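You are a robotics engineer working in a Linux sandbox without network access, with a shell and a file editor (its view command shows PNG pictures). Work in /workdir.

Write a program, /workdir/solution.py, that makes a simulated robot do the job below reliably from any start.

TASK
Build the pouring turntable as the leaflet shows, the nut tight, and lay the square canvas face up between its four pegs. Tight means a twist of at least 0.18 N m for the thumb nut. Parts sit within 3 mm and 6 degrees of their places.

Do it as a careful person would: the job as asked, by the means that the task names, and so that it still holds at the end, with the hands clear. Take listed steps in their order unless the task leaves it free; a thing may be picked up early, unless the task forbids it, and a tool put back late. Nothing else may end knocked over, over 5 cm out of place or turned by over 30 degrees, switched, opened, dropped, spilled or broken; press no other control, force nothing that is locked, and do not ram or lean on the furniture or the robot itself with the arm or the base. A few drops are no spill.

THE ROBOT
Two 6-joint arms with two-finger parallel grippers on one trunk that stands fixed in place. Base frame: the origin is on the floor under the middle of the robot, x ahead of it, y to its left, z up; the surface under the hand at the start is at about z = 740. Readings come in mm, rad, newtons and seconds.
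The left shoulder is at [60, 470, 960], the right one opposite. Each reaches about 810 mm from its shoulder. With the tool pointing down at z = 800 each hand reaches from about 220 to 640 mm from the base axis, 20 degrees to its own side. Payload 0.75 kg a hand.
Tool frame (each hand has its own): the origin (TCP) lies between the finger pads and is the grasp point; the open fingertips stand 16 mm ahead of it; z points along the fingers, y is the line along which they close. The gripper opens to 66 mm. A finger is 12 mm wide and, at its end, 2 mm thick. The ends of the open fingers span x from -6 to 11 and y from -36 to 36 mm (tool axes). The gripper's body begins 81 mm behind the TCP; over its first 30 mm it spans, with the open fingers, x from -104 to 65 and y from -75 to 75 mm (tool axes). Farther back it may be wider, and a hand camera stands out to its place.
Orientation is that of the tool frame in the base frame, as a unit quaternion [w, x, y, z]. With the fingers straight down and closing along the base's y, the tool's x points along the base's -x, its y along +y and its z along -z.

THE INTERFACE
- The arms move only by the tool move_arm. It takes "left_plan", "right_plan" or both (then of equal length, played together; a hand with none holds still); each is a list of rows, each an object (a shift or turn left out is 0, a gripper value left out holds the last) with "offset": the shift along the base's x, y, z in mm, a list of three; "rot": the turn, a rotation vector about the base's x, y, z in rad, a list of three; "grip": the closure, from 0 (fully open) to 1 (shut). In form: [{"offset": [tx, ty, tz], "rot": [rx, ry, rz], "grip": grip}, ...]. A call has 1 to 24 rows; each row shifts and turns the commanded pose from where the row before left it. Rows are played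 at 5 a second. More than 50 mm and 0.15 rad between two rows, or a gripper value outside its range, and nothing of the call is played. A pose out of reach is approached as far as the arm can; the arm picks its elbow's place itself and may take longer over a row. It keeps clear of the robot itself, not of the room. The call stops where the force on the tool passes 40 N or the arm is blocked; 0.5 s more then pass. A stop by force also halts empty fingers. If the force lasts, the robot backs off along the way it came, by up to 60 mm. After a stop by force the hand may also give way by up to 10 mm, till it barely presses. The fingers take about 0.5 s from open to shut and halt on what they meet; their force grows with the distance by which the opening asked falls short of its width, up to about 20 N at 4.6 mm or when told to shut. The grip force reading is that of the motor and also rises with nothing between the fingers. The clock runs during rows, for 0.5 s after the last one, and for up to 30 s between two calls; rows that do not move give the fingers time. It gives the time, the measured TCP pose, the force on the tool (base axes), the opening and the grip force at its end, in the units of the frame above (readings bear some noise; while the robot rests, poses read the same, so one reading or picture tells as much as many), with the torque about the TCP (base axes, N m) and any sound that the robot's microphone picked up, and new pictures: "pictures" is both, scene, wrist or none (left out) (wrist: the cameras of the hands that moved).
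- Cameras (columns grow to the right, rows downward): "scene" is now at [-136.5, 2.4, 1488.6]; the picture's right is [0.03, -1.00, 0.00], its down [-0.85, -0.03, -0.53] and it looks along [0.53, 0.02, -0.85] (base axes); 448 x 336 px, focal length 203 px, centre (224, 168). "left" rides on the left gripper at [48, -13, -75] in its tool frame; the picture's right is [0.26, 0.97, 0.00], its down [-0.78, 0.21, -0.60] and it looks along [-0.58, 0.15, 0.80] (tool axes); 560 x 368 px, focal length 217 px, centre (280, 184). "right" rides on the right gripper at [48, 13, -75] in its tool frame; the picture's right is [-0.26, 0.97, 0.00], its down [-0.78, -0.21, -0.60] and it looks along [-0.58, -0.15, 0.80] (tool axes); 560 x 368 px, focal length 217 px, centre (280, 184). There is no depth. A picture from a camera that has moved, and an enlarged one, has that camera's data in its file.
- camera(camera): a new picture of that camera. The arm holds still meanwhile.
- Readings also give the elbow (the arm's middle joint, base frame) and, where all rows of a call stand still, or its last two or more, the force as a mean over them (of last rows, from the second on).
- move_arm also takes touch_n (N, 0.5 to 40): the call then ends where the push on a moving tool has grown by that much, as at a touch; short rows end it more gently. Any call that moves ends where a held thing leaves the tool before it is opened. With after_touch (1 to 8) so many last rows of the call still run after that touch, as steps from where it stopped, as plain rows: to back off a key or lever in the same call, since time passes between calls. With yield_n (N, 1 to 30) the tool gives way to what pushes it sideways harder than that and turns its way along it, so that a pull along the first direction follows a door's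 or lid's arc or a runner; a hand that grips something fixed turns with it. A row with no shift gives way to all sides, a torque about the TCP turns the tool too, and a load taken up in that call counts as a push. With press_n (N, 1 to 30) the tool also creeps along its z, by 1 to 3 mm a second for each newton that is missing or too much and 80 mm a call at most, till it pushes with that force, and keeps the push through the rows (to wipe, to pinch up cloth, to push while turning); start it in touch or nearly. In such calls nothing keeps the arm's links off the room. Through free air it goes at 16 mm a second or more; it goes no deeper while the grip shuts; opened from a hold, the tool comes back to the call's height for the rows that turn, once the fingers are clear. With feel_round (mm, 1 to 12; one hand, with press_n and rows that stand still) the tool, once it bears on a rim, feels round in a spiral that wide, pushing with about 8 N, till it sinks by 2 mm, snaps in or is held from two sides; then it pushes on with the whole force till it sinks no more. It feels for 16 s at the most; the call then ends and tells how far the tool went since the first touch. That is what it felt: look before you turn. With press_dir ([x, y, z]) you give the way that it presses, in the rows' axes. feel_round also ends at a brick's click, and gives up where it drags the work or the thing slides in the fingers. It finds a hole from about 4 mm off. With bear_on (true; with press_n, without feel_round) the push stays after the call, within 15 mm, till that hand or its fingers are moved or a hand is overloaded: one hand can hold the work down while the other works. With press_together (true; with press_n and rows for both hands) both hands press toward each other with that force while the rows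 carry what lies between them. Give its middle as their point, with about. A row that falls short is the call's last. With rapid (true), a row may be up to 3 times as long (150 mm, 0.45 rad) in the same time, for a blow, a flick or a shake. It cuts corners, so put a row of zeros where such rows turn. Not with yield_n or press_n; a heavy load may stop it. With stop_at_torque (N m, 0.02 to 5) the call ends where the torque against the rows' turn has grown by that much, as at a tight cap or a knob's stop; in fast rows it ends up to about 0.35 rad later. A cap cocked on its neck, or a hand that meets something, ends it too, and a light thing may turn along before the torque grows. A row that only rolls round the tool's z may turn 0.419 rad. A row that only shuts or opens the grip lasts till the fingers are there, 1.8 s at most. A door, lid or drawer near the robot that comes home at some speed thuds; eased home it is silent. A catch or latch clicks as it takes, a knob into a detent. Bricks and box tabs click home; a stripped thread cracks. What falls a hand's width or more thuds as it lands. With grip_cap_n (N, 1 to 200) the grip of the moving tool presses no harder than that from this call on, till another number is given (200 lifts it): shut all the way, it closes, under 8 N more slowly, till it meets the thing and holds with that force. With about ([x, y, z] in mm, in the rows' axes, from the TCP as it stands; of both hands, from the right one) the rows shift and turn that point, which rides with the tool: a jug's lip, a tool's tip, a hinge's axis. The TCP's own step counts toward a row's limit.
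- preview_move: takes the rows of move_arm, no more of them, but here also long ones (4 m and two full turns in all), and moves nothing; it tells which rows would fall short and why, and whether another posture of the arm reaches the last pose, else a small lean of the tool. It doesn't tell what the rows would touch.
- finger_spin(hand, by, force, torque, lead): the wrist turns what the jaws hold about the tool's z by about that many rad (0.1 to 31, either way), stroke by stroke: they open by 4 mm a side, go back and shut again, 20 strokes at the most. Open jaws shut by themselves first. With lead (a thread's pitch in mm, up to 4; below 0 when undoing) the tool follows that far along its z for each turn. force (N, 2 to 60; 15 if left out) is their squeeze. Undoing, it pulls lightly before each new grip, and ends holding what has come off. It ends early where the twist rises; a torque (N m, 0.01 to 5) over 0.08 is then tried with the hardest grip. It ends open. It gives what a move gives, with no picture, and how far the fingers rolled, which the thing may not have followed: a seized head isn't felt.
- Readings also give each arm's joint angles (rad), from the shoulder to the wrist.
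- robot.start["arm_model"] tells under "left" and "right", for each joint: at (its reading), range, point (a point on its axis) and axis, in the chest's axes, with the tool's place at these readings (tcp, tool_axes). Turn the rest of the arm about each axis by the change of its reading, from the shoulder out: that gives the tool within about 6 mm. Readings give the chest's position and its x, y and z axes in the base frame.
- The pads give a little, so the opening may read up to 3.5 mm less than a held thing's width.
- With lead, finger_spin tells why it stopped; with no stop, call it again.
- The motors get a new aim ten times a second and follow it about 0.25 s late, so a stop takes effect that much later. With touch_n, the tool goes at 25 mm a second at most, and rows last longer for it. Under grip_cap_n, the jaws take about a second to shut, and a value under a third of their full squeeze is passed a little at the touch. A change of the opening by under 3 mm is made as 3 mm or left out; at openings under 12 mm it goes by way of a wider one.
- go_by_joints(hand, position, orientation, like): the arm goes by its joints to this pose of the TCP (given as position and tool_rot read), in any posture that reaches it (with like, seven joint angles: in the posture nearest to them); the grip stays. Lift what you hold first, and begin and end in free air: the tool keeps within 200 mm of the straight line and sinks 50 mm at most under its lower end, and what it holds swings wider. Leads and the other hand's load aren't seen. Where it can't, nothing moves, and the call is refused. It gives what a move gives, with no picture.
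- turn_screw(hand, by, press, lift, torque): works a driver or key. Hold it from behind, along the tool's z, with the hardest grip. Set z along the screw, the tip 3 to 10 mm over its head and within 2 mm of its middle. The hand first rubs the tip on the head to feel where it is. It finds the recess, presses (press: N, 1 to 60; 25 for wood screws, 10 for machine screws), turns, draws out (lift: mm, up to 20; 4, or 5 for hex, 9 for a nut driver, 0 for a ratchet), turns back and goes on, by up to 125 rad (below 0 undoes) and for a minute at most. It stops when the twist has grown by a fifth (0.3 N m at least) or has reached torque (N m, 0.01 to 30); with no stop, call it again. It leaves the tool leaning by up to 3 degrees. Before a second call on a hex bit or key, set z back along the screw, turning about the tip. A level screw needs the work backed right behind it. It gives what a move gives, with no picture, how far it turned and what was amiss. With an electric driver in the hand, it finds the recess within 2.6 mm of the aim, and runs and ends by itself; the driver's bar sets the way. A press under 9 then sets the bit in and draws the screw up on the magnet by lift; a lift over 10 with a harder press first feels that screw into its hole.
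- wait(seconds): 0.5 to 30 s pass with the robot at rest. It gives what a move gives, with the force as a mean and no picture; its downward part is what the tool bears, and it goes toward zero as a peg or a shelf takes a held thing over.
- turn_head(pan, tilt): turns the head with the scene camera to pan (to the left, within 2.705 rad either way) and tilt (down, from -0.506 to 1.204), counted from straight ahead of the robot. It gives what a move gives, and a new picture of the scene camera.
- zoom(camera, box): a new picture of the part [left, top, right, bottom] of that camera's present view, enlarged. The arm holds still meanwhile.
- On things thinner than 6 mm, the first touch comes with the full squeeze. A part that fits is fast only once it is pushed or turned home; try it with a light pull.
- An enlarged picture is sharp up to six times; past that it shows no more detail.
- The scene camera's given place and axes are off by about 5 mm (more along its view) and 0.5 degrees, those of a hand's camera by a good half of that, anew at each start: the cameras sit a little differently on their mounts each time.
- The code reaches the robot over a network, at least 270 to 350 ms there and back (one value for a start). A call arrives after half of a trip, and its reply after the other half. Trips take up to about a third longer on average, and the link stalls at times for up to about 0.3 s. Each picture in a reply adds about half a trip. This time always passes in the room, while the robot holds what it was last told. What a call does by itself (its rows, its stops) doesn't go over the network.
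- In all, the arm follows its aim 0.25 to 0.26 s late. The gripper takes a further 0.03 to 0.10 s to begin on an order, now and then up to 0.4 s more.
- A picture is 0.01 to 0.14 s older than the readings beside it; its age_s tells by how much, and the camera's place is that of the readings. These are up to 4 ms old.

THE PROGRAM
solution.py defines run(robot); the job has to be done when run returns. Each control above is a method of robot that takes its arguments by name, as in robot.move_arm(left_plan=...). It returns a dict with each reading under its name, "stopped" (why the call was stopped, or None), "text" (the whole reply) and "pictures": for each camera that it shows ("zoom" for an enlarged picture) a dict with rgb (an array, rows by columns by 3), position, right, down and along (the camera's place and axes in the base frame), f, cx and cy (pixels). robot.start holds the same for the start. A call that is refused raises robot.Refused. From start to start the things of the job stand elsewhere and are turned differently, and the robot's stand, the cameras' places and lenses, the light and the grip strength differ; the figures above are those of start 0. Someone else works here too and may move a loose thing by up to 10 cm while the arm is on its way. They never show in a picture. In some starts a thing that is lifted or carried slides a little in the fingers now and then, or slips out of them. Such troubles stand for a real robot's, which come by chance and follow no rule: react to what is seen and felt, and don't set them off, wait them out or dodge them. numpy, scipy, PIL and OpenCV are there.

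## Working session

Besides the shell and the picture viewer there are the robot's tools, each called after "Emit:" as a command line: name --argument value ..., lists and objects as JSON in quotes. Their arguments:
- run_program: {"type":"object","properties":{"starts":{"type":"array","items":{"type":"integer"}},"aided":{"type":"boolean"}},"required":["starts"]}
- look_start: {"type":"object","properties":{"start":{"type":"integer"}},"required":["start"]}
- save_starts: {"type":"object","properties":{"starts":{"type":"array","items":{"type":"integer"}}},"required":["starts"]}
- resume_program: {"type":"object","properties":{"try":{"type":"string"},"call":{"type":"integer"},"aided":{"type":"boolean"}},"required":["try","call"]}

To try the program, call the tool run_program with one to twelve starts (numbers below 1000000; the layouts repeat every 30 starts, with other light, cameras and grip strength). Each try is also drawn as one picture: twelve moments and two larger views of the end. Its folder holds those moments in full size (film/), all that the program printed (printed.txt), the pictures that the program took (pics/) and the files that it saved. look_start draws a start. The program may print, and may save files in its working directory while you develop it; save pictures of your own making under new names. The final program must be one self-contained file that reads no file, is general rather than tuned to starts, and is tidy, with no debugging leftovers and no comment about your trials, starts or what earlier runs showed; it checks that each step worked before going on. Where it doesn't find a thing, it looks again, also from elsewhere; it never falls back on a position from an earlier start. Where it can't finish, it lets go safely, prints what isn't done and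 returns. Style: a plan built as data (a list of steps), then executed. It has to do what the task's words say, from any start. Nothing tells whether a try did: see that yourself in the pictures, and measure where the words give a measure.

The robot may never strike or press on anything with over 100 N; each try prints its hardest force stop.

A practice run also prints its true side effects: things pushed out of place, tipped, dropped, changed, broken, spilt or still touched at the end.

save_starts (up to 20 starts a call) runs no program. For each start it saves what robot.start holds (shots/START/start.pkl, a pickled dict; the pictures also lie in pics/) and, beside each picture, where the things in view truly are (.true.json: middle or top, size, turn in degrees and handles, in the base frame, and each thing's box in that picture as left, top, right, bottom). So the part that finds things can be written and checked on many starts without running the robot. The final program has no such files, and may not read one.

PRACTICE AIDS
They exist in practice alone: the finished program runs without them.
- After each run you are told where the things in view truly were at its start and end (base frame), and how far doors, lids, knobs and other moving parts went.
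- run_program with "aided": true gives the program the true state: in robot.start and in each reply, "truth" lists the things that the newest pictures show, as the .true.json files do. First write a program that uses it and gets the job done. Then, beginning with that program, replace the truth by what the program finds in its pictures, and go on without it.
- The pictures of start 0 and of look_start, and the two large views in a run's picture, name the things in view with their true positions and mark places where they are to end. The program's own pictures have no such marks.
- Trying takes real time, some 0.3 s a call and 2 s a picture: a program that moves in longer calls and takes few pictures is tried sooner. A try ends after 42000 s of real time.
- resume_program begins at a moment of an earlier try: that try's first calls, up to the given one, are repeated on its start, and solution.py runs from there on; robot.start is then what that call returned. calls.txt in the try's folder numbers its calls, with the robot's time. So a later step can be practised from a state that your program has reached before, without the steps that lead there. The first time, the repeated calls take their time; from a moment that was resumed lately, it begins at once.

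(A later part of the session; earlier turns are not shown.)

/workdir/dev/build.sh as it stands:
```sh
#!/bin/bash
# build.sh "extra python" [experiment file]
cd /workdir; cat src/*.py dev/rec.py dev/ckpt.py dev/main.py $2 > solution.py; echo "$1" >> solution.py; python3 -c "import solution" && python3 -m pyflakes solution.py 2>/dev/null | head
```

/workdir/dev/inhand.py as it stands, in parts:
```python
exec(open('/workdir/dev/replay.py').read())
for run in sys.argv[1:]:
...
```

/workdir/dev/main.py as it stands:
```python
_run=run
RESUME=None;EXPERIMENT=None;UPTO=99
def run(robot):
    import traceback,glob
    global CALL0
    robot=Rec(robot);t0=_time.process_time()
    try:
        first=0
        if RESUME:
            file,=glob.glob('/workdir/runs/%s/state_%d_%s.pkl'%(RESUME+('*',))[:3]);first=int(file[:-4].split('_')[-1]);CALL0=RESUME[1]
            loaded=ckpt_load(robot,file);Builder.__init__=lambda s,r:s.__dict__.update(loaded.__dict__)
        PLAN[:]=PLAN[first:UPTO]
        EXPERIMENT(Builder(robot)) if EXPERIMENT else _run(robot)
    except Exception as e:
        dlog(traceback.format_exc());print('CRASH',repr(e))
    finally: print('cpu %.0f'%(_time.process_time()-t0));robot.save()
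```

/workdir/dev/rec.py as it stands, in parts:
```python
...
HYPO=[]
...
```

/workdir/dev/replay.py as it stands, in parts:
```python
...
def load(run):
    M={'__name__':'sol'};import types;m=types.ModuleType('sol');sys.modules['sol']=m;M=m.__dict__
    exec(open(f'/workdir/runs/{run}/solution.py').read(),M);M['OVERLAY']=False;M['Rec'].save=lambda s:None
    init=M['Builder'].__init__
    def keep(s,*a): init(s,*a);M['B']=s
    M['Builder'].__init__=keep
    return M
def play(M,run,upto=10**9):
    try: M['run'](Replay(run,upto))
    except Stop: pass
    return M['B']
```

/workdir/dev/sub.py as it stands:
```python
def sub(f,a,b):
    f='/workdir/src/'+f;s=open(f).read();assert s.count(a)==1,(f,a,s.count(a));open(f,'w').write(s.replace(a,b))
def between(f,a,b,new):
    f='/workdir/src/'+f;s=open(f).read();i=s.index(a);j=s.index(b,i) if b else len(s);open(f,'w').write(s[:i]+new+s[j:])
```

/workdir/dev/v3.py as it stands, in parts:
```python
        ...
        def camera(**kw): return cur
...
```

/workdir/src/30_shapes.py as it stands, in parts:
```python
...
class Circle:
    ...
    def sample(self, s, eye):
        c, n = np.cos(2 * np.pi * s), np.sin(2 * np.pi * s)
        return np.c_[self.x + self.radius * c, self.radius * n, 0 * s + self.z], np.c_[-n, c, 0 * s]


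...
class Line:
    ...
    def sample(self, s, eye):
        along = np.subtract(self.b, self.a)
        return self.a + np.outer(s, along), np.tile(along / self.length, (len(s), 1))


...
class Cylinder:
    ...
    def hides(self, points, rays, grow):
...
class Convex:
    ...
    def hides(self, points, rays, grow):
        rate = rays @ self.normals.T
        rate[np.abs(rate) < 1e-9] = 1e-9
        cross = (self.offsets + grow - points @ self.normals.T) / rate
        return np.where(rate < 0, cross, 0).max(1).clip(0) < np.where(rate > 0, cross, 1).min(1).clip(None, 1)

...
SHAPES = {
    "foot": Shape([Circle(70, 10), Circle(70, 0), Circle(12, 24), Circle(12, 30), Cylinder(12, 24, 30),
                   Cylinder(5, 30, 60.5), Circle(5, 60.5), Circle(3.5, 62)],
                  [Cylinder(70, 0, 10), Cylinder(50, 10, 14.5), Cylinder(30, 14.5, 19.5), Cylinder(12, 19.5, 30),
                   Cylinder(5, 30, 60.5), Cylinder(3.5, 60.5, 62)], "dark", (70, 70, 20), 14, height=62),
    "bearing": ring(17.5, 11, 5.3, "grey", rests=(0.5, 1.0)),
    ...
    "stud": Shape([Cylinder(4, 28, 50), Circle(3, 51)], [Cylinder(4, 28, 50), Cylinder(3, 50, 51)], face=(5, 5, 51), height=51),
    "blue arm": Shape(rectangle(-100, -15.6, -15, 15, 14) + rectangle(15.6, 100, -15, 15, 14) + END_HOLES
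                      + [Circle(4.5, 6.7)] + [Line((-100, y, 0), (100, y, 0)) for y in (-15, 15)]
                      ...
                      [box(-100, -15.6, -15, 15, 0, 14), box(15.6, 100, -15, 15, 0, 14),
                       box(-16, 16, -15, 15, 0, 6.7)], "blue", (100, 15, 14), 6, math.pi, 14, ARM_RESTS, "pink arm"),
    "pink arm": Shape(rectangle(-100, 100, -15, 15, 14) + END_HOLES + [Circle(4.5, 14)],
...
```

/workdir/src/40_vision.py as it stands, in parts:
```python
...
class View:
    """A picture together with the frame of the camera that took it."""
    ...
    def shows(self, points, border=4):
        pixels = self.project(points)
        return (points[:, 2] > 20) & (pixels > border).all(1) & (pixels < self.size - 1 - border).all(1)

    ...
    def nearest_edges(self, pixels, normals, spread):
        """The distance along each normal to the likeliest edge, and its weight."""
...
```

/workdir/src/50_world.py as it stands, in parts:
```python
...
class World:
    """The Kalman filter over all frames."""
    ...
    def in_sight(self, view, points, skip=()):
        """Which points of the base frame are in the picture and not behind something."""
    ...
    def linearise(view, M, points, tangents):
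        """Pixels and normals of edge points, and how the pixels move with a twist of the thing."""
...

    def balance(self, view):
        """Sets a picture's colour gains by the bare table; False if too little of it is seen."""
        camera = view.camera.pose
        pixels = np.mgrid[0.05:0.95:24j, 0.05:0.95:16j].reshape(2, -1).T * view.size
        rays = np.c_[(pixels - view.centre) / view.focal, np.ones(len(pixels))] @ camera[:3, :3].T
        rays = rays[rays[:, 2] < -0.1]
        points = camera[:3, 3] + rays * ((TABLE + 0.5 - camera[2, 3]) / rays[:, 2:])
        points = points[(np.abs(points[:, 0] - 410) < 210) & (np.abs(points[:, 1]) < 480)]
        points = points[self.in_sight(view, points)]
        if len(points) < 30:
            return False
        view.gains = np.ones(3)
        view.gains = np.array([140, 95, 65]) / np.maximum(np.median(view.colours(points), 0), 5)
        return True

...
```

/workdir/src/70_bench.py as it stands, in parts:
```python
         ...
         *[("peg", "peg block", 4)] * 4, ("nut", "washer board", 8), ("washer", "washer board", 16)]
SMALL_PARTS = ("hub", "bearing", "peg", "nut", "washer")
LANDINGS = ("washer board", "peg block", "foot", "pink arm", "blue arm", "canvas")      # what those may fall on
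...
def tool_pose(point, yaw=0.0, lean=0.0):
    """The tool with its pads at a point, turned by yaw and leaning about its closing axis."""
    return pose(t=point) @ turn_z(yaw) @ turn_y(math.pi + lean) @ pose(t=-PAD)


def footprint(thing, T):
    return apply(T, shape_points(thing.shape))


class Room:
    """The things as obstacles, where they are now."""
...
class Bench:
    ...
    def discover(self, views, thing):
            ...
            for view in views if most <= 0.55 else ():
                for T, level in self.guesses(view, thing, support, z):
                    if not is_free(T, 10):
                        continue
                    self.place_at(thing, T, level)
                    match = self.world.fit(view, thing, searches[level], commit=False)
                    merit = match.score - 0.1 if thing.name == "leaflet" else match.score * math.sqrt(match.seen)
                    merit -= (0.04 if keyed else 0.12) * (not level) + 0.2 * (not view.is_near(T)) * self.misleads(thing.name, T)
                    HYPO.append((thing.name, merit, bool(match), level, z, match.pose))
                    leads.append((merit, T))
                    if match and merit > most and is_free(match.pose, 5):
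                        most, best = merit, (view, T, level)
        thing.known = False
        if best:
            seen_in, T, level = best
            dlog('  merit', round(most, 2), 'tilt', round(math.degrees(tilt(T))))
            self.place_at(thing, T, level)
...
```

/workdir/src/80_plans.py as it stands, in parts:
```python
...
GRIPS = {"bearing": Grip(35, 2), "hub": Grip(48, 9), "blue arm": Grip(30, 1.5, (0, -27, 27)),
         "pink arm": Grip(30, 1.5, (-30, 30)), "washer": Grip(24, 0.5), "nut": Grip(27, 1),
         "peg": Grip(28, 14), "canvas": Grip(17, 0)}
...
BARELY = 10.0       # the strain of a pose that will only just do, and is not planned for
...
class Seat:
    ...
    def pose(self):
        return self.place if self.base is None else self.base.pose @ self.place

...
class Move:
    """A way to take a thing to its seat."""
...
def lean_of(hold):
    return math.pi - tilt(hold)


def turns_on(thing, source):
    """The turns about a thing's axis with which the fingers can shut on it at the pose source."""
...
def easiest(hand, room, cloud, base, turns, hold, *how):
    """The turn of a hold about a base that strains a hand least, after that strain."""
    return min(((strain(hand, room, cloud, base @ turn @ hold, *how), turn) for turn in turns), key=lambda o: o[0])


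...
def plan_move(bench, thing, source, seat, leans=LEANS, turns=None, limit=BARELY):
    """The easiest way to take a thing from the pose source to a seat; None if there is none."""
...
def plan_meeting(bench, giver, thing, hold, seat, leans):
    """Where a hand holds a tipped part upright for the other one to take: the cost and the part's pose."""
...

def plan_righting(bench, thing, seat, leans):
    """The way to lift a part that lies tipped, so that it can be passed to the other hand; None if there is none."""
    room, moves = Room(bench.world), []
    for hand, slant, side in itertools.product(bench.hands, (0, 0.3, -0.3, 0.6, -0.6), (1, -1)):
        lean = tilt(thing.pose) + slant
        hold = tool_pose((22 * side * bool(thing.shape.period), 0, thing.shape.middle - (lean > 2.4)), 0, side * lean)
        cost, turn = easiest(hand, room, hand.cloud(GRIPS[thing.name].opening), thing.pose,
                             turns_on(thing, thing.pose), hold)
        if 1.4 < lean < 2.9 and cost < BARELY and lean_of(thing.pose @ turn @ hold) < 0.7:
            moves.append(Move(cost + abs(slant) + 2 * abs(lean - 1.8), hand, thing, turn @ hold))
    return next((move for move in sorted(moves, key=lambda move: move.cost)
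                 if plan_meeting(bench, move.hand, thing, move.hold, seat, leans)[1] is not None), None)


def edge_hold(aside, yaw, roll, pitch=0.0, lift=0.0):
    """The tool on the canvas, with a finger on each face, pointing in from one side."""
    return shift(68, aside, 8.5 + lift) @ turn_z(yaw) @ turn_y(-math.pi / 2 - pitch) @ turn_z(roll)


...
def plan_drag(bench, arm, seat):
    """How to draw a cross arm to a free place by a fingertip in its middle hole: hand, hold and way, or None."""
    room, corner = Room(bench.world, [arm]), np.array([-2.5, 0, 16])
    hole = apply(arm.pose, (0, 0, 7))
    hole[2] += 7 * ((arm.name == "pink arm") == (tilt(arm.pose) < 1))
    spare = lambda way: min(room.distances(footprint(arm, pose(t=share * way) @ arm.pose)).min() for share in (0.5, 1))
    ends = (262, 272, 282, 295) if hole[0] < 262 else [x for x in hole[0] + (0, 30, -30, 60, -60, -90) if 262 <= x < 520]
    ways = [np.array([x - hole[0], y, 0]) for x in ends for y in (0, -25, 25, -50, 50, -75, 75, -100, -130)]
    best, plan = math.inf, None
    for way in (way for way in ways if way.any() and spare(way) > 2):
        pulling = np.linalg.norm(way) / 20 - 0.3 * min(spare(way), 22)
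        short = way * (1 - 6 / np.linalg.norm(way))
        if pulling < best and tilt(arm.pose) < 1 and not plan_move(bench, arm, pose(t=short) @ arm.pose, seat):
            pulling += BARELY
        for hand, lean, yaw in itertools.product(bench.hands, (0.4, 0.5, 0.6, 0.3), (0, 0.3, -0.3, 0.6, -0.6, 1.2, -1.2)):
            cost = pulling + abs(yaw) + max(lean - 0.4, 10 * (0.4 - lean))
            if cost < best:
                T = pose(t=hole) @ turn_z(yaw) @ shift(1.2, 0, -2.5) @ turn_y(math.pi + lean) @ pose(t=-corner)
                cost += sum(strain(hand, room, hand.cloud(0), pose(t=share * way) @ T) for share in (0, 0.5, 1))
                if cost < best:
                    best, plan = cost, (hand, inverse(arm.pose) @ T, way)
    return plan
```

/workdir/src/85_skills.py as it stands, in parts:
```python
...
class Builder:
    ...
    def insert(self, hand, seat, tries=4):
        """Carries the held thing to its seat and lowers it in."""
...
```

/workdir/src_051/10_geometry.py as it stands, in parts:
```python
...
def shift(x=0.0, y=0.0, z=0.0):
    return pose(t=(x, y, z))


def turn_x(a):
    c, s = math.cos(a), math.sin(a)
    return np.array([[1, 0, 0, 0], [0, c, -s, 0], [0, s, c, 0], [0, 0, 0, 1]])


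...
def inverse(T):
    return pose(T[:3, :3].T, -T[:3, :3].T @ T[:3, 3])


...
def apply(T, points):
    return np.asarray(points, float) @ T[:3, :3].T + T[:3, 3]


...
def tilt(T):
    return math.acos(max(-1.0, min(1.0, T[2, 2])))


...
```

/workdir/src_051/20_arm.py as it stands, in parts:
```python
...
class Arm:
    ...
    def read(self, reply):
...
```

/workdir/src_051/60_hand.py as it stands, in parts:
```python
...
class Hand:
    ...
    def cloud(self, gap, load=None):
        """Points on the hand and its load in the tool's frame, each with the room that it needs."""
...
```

```bash
cd /workdir && cat > dev/n1.py <<'EOF'
import sys; sys.path.insert(0,'/workdir/dev')
from replay import *
import os; os.makedirs('/tmp/w',exist_ok=True); os.chdir('/tmp/w')
out=[]
for run in sys.argv[2:]:
    M=load(run); st=M['Bench'].study
    def study(self,view,wanted=(),st=st,M=M,run=run):
        m=st(self,view,wanted)
        if view.camera is not self.scene:
            for t,x in m.items():
                if t.name.endswith('arm') and x and x.seen>0.5:
                    rel=M['inverse'](view.camera.pose)@t.pose
                    mid=M['apply'](t.pose,np.array([[a,b,14] for a in (-18,0,18) for b in (-15,0,15)],float))
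                    vis=self.world.in_sight(view,mid,skip=[t]).mean()
                    if np.linalg.norm(rel[:3,3])<260 and (t.parent is None or any(t is h.held for h in self.hands) or (t.name=='blue arm' and self['pink arm'].parent is None)):
                        out.append(dict(run=run,call=len(M['REC'].log)-1,name=t.name,rgb=view.rgb.astype(np.uint8),f=view.focal,c=view.centre,rel=rel,cam=view.camera.pose.copy(),vis=vis,score=x.score,free=t.parent is None))
        if self['pink arm'].parent is self['blue arm']: raise Stop
        return m
    M['Bench'].study=study
    try: play(M,run,330)
    except Exception as e: print(run,'ERR',repr(e))
    print(run,len(out),flush=True)
pickle.dump(out,open(sys.argv[1],'wb'))
EOF
(python3 dev/n1.py /tmp/n_a.pkl 051_start19 051_start35 051_start36 051_start42 052_start39 > /tmp/na.txt 2>&1 &
python3 dev/n1.py /tmp/n_b.pkl 051_start43 051_start16 051_start40 051_start39 053_start40 > /tmp/nb.txt 2>&1; wait); cat /tmp/na.txt /tmp/nb.txt
```

```text
cpu 35
051_start19 10
cpu 40
051_start35 21
cpu 33
051_start36 31
cpu 35
051_start42 43
Trying to put the pink arm across it: no pink arm is to be found.
CRASH AssertionError((7, 'camera', 'move_arm'))
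cpu 6
052_start39 ERR KeyError('B')
052_start39 43
Trying to put the hub on the spindle: the left hand was stopped: stopped in row 5 (left hand): the held thing left the tool; the commanded pose is now the measured one.
cpu 44
051_start43 9
Trying to put the blue arm on the stud: the blue arm is not where it should be.
Trying to put the blue arm on the stud: the blue arm is not where it should be.
cpu 43
051_start16 22
Trying to put the blue arm on the stud: the right hand was stopped: stopped in row 22 (right hand): the held thing left the tool; the commanded pose is now the measured one.
Trying to put the blue arm on the stud: the blue arm cannot be brought to its place.
Trying to put the blue arm on the stud: the blue arm cannot be brought to its place.
Trying to put the blue arm on the stud: the blue arm cannot be brought to its place.
Trying to put the blue arm on the stud: the blue arm cannot be brought to its place.
Trying to put the blue arm on the stud: the blue arm cannot be brought to its place.
Not done: put the blue arm on the stud; put the pink arm across it; put the washer on the stud; set the thumb nut on the stud; screw the thumb nut tight; put a peg into the first hole of the blue arm; put a peg into the second hole of the blue arm; put a peg into the first hole of the pink arm; put a peg into the second hole of the pink arm; lay the canvas between the pegs
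cpu 44
051_start40 24
Trying to put the pink arm across it: the right hand was stopped: stopped in row 4 (right hand): the held thing left the tool; the commanded pose is now the measured one.
Trying to put the pink arm across it: the right hand was stopped: stopped in row 12 (right hand): the held thing left the tool; the commanded pose is now the measured one.
Trying to put the pink arm across it: the pink arm is not between the fingers.
Trying to put the pink arm across it: the pink arm is not between the fingers.
Trying to put the pink arm across it: the pink arm is not between the fingers.
Trying to put the pink arm across it: the pink arm is not between the fingers.
Not done: put the pink arm across it; put the washer on the stud; set the thumb nut on the stud; screw the thumb nut tight; put a peg into the first hole of the blue arm; put a peg into the second hole of the blue arm; put a peg into the first hole of the pink arm; put a peg into the second hole of the pink arm; lay the canvas between the pegs
cpu 40
051_start39 43
Trying to put the blue arm on the stud: no blue arm is to be found.
CRASH AssertionError((8, 'camera', 'move_arm'))
cpu 5
053_start40 ERR KeyError('B')
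053_start40 43
```

```bash
cd /workdir && ls runs/053_start40 | head -20; ls runs/053_start40/pics | head -12; ls runs/053_start40/pics | wc -l; tail -2 runs/053_start40/solution.py; head -3 runs/053_start40/printed.txt
```

```text
calls.txt
film
film.png
log.pkl
log.txt
ov001.jpg
ov003.jpg
ov004.jpg
ov005.jpg
ov006.jpg
ov007.jpg
ov008.jpg
ov009.jpg
ov010.jpg
ov011.jpg
ov012.jpg
ov013.jpg
ov014.jpg
ov015.jpg
ov016.jpg
1001_zoom.json
1001_zoom.png
1016_right.json
1016_right.png
1017_zoom.json
1017_zoom.png
189_zoom.json
189_zoom.png
193_right.json
193_right.png
194_zoom.json
194_zoom.png
254
    finally: print('cpu %.0f'%(_time.process_time()-t0));robot.save()
RESUME=('051_start40',159);DOUBT=('blue arm',);UPTO=6
Trying to put the blue arm on the stud: no free way for the right hand.
Trying to put the pink arm across it: the pink arm does not go into its place.
Trying to put the pink arm across it: the pink arm does not go into its place.
```

```bash
cd /workdir && ls runs/053_start40/pics | sort -n | head -12; ls runs/052_start39/pics | sort -n | head -8; grep -n "pic1 \|pic2 \|pic3 " runs/052_start39/log.txt | cut -c1-100; tail -1 runs/052_start39/solution.py; head -5 runs/053_start40/calls.txt; sed -n 183,192p runs/053_start40/calls.txt | cut -c1-150
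```

```text
189_zoom.json
189_zoom.png
193_right.json
193_right.png
194_zoom.json
194_zoom.png
199_right.json
199_right.png
202_right.json
202_right.png
210_right.json
210_right.png
236_zoom.json
236_zoom.png
239_right.json
239_right.png
240_zoom.json
240_zoom.png
244_right.json
244_right.png
2:#3 pic1 right: 
6:#7 pic3 right: *pink arm 0.83/0.8(-0.3,-1.9,0.1)
RESUME=('051_start39',203);DOUBT=('pink arm',);UPTO=7
1 4.9 s move_arm
2 7.7 s move_arm
3 9.1 s turn_head
4 9.6 s zoom
5 10.1 s zoom
183 305.3 s move_arm
184 306.4 s move_arm
185 306.7 s camera
186 307.9 s move_arm
187 308.9 s move_arm
188 309.9 s move_arm
189 311.0 s move_arm
190 312.0 s move_arm
191 313.1 s move_arm
192 314.1 s move_arm
```

```bash
cd /workdir && cat > dev/n2.py <<'EOF'
import pickle,glob,sys
for f in sorted(glob.glob('/workdir/src/[1-5]*.py')): exec(open(f).read())
np.set_printoptions(linewidth=220,suppress=True,precision=2)
D=pickle.load(open('/tmp/n_a.pkl','rb'))+pickle.load(open('/tmp/n_b.pkl','rb'))
def support(view,M,edges,solids):
    eye=inverse(M)[:3,3]
    out=[]
    for e in edges:
        p,t=e.sample((np.arange(14)+1.5)/16,eye)
        ok=~np.any([s.hides(p,eye-p,-0.12) for s in solids],0)
        ok&=view.shows(apply(M,p))
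        if ok.sum()<4: out.append(np.nan);continue
        u,n,_,_=World.linearise(view,M,p[ok],t[ok]);d,w=view.nearest_edges(u,n,1.3*max(1,view.focal/400))
        out.append(w.mean())
    return np.array(out)
tiles=[]
for d in D:
    v=View(dict(rgb=d['rgb'],f=d['f'],cx=d['c'][0]+.5,cy=d['c'][1]+.5),None)
    M=d['rel']
    notch=[Line((x,-15,14),(x,15,14)) for x in(-15.6,15.6)]+[Line((x,-15,6.7),(x,15,6.7)) for x in(-15.6,15.6)]+[Line((-15.6,y,6.7),(15.6,y,6.7)) for y in(-15,15)]+[Circle(4.5,6.7)]
    plain=[Line((-15.6,y,14),(15.6,y,14)) for y in(-15,15)]+[Circle(4.5,14)]
    a=support(v,M,notch,SHAPES['blue arm'].solids);b=support(v,M,plain,SHAPES['pink arm'].solids)
    print(d['run'][4:],d['call'],d['name'][:4],'F' if d['free'] else 'h','f%.0f'%d['f'],'d%.0f'%np.linalg.norm(M[:3,3]),'vis%.1f'%d['vis'],a,b,'%.2f'%(np.nanmean(a)-np.nanmean(b)))
EOF
python3 dev/n2.py 2>&1 | grep -v Warn | grep " F " | sort -k3,3 -s
```

```text
start19 131 blue F f217 d147 vis1.0 [0.77 0.89  nan 0.55 0.78 0.79 0.84] [0.16 0.77 0.4 ] 0.33
start19 135 blue F f217 d119 vis1.0 [0.72 0.86  nan 0.39 0.69 0.75 0.77] [0.15 0.71 0.25] 0.33
start35 108 blue F f217 d144 vis1.0 [0.73 0.83  nan 0.15 0.74 0.74 0.75] [0.16 0.74 0.5 ] 0.19
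start35 111 blue F f217 d116 vis1.0 [0.75 0.8   nan 0.01 0.69 0.73 0.75] [0.07 0.71 0.31] 0.26
start36 120 blue F f217 d141 vis1.0 [0.6  0.84  nan 0.53 0.69 0.75 0.73] [0.11 0.75 0.35] 0.29
start36 123 blue F f217 d112 vis1.0 [0.66 0.78  nan 0.27 0.57 0.69 0.69] [0.23 0.71 0.18] 0.24
start42 140 blue F f217 d137 vis1.0 [0.77 0.9   nan 0.62 0.82 0.83 0.86] [0.15 0.83 0.36] 0.35
start42 143 blue F f217 d110 vis1.0 [0.76 0.88  nan 0.45 0.77 0.8  0.84] [0.2  0.68 0.2 ] 0.39
start43 150 blue F f217 d150 vis1.0 [0.79 0.87  nan 0.41 0.76 0.79 0.82] [0.09 0.75 0.46] 0.31
start43 153 blue F f217 d122 vis1.0 [0.74 0.79  nan 0.18 0.65 0.75 0.73] [0.18 0.72 0.22] 0.27
start16 161 blue F f217 d148 vis1.0 [0.67 0.88  nan 0.6  0.75 0.76 0.83] [0.16 0.76 0.34] 0.33
start16 164 blue F f217 d117 vis1.0 [0.66 0.83  nan 0.37 0.63 0.71 0.76] [0.1  0.72 0.18] 0.32
start40 142 blue F f217 d136 vis1.0 [0.67 0.92  nan 0.76 0.81 0.81 0.89] [0.07 0.78 0.23] 0.45
start40 145 blue F f217 d108 vis1.0 [0.63 0.9   nan 0.68 0.76 0.76 0.85] [0.03 0.67 0.22] 0.46
start39 128 blue F f217 d147 vis1.0 [0.73 0.87  nan 0.58 0.75 0.8  0.83] [0.17 0.79 0.4 ] 0.31
start39 132 blue F f217 d119 vis1.0 [0.7  0.86  nan 0.47 0.68 0.77 0.79] [0.09 0.68 0.2 ] 0.39
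start19 167 pink F f217 d156 vis1.0 [0.52 0.61  nan 0.06 0.16 0.86 0.28] [0.83 0.86 0.9 ] -0.45
start19 170 pink F f217 d126 vis1.0 [0.53 0.62  nan 0.08 0.05 0.86 0.24] [0.77 0.84 0.89] -0.44
start35 154 pink F f217 d162 vis0.4 [0.24 0.63 0.21 0.61 0.01 0.56 0.19] [0.   0.83 0.2 ] 0.00
start35 157 pink F f217 d148 vis1.0 [0.45 0.6   nan 0.03 0.17 0.85 0.26] [0.83 0.85 0.85] -0.45
start35 160 pink F f217 d120 vis1.0 [0.38 0.55  nan 0.01 0.02 0.81 0.17] [0.74 0.8  0.84] -0.47
start36 163 pink F f217 d157 vis0.4 [0.23 0.52 0.2  0.5  0.05 0.72 0.34] [0.05 0.74 0.36] -0.02
start36 167 pink F f217 d123 vis0.4 [0.17 0.43 0.19 0.39 0.07 0.64 0.18] [0.08 0.64 0.07] 0.03
start36 174 pink F f217 d160 vis0.6 [0.36 0.54 0.37 0.5  0.03 0.76 0.49] [0.08 0.82 0.56] -0.05
start36 177 pink F f217 d146 vis1.0 [0.44 0.45  nan 0.15 0.17 0.79 0.28] [0.83 0.83 0.82] -0.45
start36 182 pink F f217 d116 vis1.0 [0.48 0.45  nan 0.12 0.06 0.8  0.22] [0.75 0.8  0.82] -0.43
start42 182 pink F f217 d145 vis1.0 [0.54 0.64  nan 0.02 0.2  0.84 0.31] [0.87 0.85 0.91] -0.45
start42 185 pink F f217 d117 vis1.0 [0.61 0.58  nan 0.07 0.03 0.85 0.23] [0.85 0.81 0.89] -0.46
start43 192 pink F f217 d164 vis0.4 [0.33 0.72 0.3  0.72 0.09 0.91 0.48] [0.03 0.9  0.5 ] 0.03
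start43 196 pink F f217 d132 vis0.4 [0.35 0.63 0.13 0.67 0.08 0.88 0.19] [0.09 0.88 0.24] 0.02
start43 206 pink F f217 d169 vis0.6 [0.44 0.72 0.43 0.73 0.17 0.86 0.59] [0.09 0.85 0.57] 0.06
start43 209 pink F f217 d161 vis1.0 [0.61 0.62  nan 0.4  0.24 0.84 0.58] [0.88 0.84 0.89] -0.32
start43 213 pink F f217 d127 vis1.0 [0.57 0.53  nan 0.15 0.04 0.81 0.41] [0.81 0.82 0.85] -0.41
start16 195 pink F f217 d160 vis0.4 [0.32 0.71 0.26 0.62 0.   0.86 0.4 ] [0.   0.84 0.41] 0.04
start16 199 pink F f217 d128 vis0.4 [0.29 0.54 0.15 0.52 0.   0.82 0.14] [0.   0.81 0.1 ] 0.05
start16 206 pink F f217 d165 vis0.6 [0.4  0.66 0.41 0.68 0.   0.86 0.48] [0.03 0.85 0.54] 0.02
start16 209 pink F f217 d148 vis1.0 [0.54 0.66  nan 0.02 0.19 0.84 0.29] [0.83 0.84 0.89] -0.43
start16 213 pink F f217 d120 vis1.0 [0.52 0.62  nan 0.06 0.08 0.83 0.21] [0.81 0.82 0.88] -0.45
start39 166 pink F f217 d156 vis1.0 [0.54 0.61  nan 0.03 0.16 0.86 0.28] [0.84 0.85 0.89] -0.45
start39 170 pink F f217 d124 vis1.0 [0.56 0.55  nan 0.02 0.06 0.85 0.2 ] [0.76 0.84 0.87] -0.45
start39 186 pink F f217 d156 vis1.0 [0.47 0.58  nan 0.25 0.2  0.84 0.47] [0.85 0.84 0.87] -0.39
start39 190 pink F f217 d126 vis1.0 [0.53 0.58  nan 0.01 0.07 0.79 0.28] [0.81 0.81 0.84] -0.44
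start39 206 pink F f217 d157 vis1.0 [0.29 0.57  nan 0.7  0.83 0.81 0.6 ] [0.21 0.81 0.6 ] 0.10
start39 210 pink F f217 d126 vis1.0 [0.02 0.18  nan 0.37 0.74 0.72 0.35] [0.16 0.73 0.46] -0.05
start39 225 pink F f217 d162 vis1.0 [0.77 0.67 0.57 0.57 0.81 0.79 0.85] [0.24 0.78 0.58] 0.19
start39 229 pink F f217 d129 vis1.0 [0.75 0.64 0.46 0.53 0.79 0.79 0.85] [0.13 0.72 0.41] 0.27
start39 244 pink F f217 d149 vis1.0 [0.29 0.89  nan 0.84 0.83 0.81 0.73] [0.17 0.81 0.23] 0.33
start39 248 pink F f217 d120 vis1.0 [0.18 0.65  nan 0.56 0.84 0.72 0.52] [0.39 0.66 0.1 ] 0.19
start39 262 pink F f217 d154 vis1.0 [0.36 0.65  nan 0.73 0.82 0.8  0.65] [0.2  0.8  0.58] 0.14
start39 266 pink F f217 d127 vis1.0 [0.24 0.59  nan 0.7  0.77 0.75 0.61] [0.13 0.77 0.36] 0.19
```

```bash
cd /workdir && cat > /tmp/ed.py <<'EOF'
exec(open('/workdir/dev/sub.py').read())
sub('50_world.py','''    def balance(self, view):''','''    def notch_evidence(self, view, arm, T):
        """How much better the middle of a cross arm at this pose fits a notch than a plain face."""
        face = T if tilt(T) < math.pi / 2 else T @ shift(z=14) @ turn_x(math.pi)
        edges = [Line((-13, y, 0), (13, y, 0)) for y in (-15, 15)] + [Circle(4.5, 0)]
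        points, tangents = map(np.vstack, zip(*(edge.sample(np.arange(12) / 12, None) for edge in edges)))
        supports = []
        for level in (face @ shift(z=6.7), face @ shift(z=14)):
            pixels, normals, *_ = self.linearise(view, inverse(view.camera.pose) @ level, points, tangents)
            supports.append(view.nearest_edges(pixels, normals, 1.2)[1])
        return np.mean((supports[0] - supports[1]) * self.in_sight(view, apply(face @ shift(z=10), points), [arm]))

    def balance(self, view):''')
sub('70_bench.py','''                    HYPO.append(''','''                    if match and thing.name in ARMS:
                        evidence = self.world.notch_evidence(view, thing, match.pose)
                        merit += 0.6 * min(0, evidence if shows_notch(thing.name, T) else -evidence)
                    HYPO.append(''')
sub('70_bench.py','''SMALL_PARTS =''','''ARMS = ("blue arm", "pink arm")
SMALL_PARTS =''')
sub('70_bench.py','''def footprint(''','''def shows_notch(name, T):
    """Whether a cross arm at this pose has its notch up."""
    return (name == "blue arm") == (tilt(T) < math.pi / 2)


def footprint(''')
between('80_plans.py','def plan_righting(','def edge_hold(','''def righting_moves(bench, thing, source):
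    """The ways to grip a part that lies tipped at the pose source so that its top stays free, the easiest first."""
    room, moves = Room(bench.world, [] if np.allclose(source, thing.pose) else [thing]), []
    for hand, slant, side in itertools.product(bench.hands, (0, 0.3, -0.3, 0.6, -0.6), (1, -1)):
        lean = tilt(source) + slant
        hold = tool_pose((22 * side * bool(thing.shape.period), 0, thing.shape.middle - (lean > 2.4)), 0, side * lean)
        cost, turn = easiest(hand, room, hand.cloud(GRIPS[thing.name].opening), source, turns_on(thing, source), hold)
        if 1.4 < lean < 2.9 and cost < BARELY and lean_of(source @ turn @ hold) < 0.7:
            moves.append(Move(cost + abs(slant) + 2 * abs(lean - 1.8), hand, thing, turn @ hold))
    return sorted(moves, key=lambda move: move.cost)


def plan_righting(bench, thing, seat, leans):
    """The way to lift a part that lies tipped, so that it can be passed to the other hand; None if there is none."""
    return next((move for move in righting_moves(bench, thing, thing.pose)
                 if plan_meeting(bench, move.hand, thing, move.hold, seat, leans)[1] is not None), None)


''')
sub('80_plans.py','''    hole[2] += 7 * ((arm.name == "pink arm") == (tilt(arm.pose) < 1))
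''','''    hole[2] += 7 * (not shows_notch(arm.name, arm.pose))
    can_be_taken = lambda T: plan_move(bench, arm, T, seat) if tilt(T) < 1 else righting_moves(bench, arm, T)
''')
sub('80_plans.py','''        if pulling < best and tilt(arm.pose) < 1 and not plan_move(bench, arm, pose(t=short) @ arm.pose, seat):''','''        if pulling < best and not can_be_taken(pose(t=short) @ arm.pose):''')
EOF
python3 /tmp/ed.py; cat dev/sub.py; sed -n '/^def plan_righting/,/^def edge_hold/p' src/80_plans.py
cat > dev/n3.py <<'EOF'
import pickle,glob,sys
for f in sorted(glob.glob('/workdir/src/[1-5]*.py')): exec(open(f).read())
D=pickle.load(open('/tmp/n_a.pkl','rb'))+pickle.load(open('/tmp/n_b.pkl','rb'))
w=World();res={}
for d in D:
    if d['vis']<.9 or not d['free']: continue
    cam=type('C',(),{'pose':d['cam']})
    v=View(dict(rgb=d['rgb'],f=d['f'],cx=d['c'][0]+.5,cy=d['c'][1]+.5),cam)
    res.setdefault(d['name'],[]).append(round(float(w.notch_evidence(v,None,d['cam']@d['rel'])),2))
print(res)
EOF
python3 dev/n3.py
```

```text
def sub(f,a,b):
    f='/workdir/src/'+f;s=open(f).read();assert s.count(a)==1,(f,a,s.count(a));open(f,'w').write(s.replace(a,b))
def between(f,a,b,new):
    f='/workdir/src/'+f;s=open(f).read();i=s.index(a);j=s.index(b,i) if b else len(s);open(f,'w').write(s[:i]+new+s[j:])
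def plan_righting(bench, thing, seat, leans):
    """The way to lift a part that lies tipped, so that it can be passed to the other hand; None if there is none."""
    return next((move for move in righting_moves(bench, thing, thing.pose)
                 if plan_meeting(bench, move.hand, thing, move.hold, seat, leans)[1] is not None), None)


def edge_hold(aside, yaw, roll, pitch=0.0, lift=0.0):
{'blue arm': [0.39, 0.41, 0.31, 0.38, 0.37, 0.29, 0.42, 0.48, 0.39, 0.34, 0.4, 0.38, 0.49, 0.48, 0.38, 0.45], 'pink arm': [-0.44, -0.44, -0.44, -0.45, -0.44, -0.39, -0.44, -0.45, -0.35, -0.44, -0.42, -0.44, -0.46, -0.46, -0.38, -0.45, 0.23, 0.14, 0.3, 0.4, 0.38, 0.27, 0.24, 0.3]}
```

```bash
cd /workdir && dev/build.sh "RESUME=('051_start40',159);DOUBT=('blue arm',);UPTO=6" && echo ok
```

```text
ok
```

Emit:
resume_program --try "051_start40" --call 185 --aided true

```text
start 40: the program ran to its end; ended at 433 s after 87 calls; force stops 0; side effects: none; picture: runs/054_start40/film.png
truly, at the start (base frame, mm): spindle foot middle [516.0, 2.0, 771.0], turned -48.0 degrees; thrust bearing middle [381.0, 270.0, 745.0], turned -156.0 degrees; turntable hub middle [328.0, 35.0, 765.0], turned -145.0 degrees; blue cross arm middle [393.0, -247.0, 747.0], turned -91.0 degrees; pink cross arm middle [297.0, -256.0, 747.0], turned -86.0 degrees; canvas peg middle [452.0, -139.0, 763.0], turned -92.0 degrees; canvas peg middle [450.0, -194.0, 763.0], turned -92.0 degrees; canvas peg middle [448.0, -249.0, 763.0], turned -92.0 degrees; canvas peg middle [441.0, -377.0, 754.0], turned -16.0 degrees; square blank canvas middle [523.0, 239.0, 788.0], turned -69.0 degrees; thumb nut middle [529.0, -250.0, 753.0], turned -101.0 degrees; peg block middle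 [449.0, -222.0, 748.0], turned -92.0 degrees; washer board middle [534.0, -225.0, 748.0], turned -101.0 degrees; canvas stand block middle [523.0, 239.0, 760.0], turned -69.0 degrees
truly, at the end (base frame, mm): spindle foot middle [354.0, -21.0, 771.0], turned -46.0 degrees; thrust bearing middle [354.0, -21.0, 775.0], turned 101.0 degrees; turntable hub middle [355.0, -21.0, 806.0], turned -60.0 degrees; blue cross arm middle [355.0, -20.0, 816.0], turned -65.0 degrees; pink cross arm middle [355.0, -21.0, 816.0], turned 25.0 degrees; canvas peg middle [452.0, -139.0, 763.0], turned -92.0 degrees; canvas peg middle [450.0, -194.0, 763.0], turned -92.0 degrees; canvas peg middle [448.0, -249.0, 763.0], turned -92.0 degrees; canvas peg middle [441.0, -377.0, 754.0], turned -16.0 degrees; square blank canvas middle [523.0, 239.0, 788.0], turned -69.0 degrees; peg block middle [449.0, -222.0, 748.0], turned -92.0 degrees; washer board middle [534.0, -225.0, 748.0], turned -101.0 degrees; canvas stand block middle [523.0, 239.0, 760.0], turned -69.0 degrees
The turntable is built and the canvas lies on it.
cpu 10
```

```bash
cd /workdir && cut -c1-200 runs/054_start40/log.txt | grep -v "^#" | head -30; dev/build.sh ""
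```

```text
== put the blue arm on the stud blue arm
  merit 0.75 tilt 0
  discover blue arm [ 387. -102.  740.] (-4.8,1.0,0.0) (0, 0):0.75 (0, 1):0.22!
drag right [60. 25.  0.]
   left [-0.49 -0.1   0.4 ]
move blue arm right 1.49 lean 0.3
   left [ 0.7 -0.   0.8]
   lower 3 | 23.1 e0.6 F2 | 20.4 e0.8 F2 | 19.4 e0.6 F3 | 17.2 e0.0 F3 | 12.6 e0.5 F3 | 5.8 e0.8 F3 | 2.1 e0.5 F2 | 0.6 e0.9 F3
   miss [-0.11  0.93  0.1 ]
   gauge blue arm [0.86 0.86 0.84 0.84 0.   0.59 0.5  0.48 0.47] [-0.01  0.27 -1.33] (-5.4,-0.4,-1.2)
== put the pink arm across it pink arm
move pink arm right 1.15 lean 0.15
   left [ 0.28  0.75 -0.37]
   lower 3 | 16.8 e0.4 F3 | 14.1 e0.6 F3 | 10.6 e0.6 F1 | 6.6 e0.6 F4 | 5.0 e1.4 F5 | -0.7 e0.4 F6
   miss [-0.57  0.32  0.34]
   gauge pink arm [0.85 0.86 0.72 0.72 0.7  0.58] [-0.06  0.39 -0.75] (-5.9,0.5,-0.7)
```

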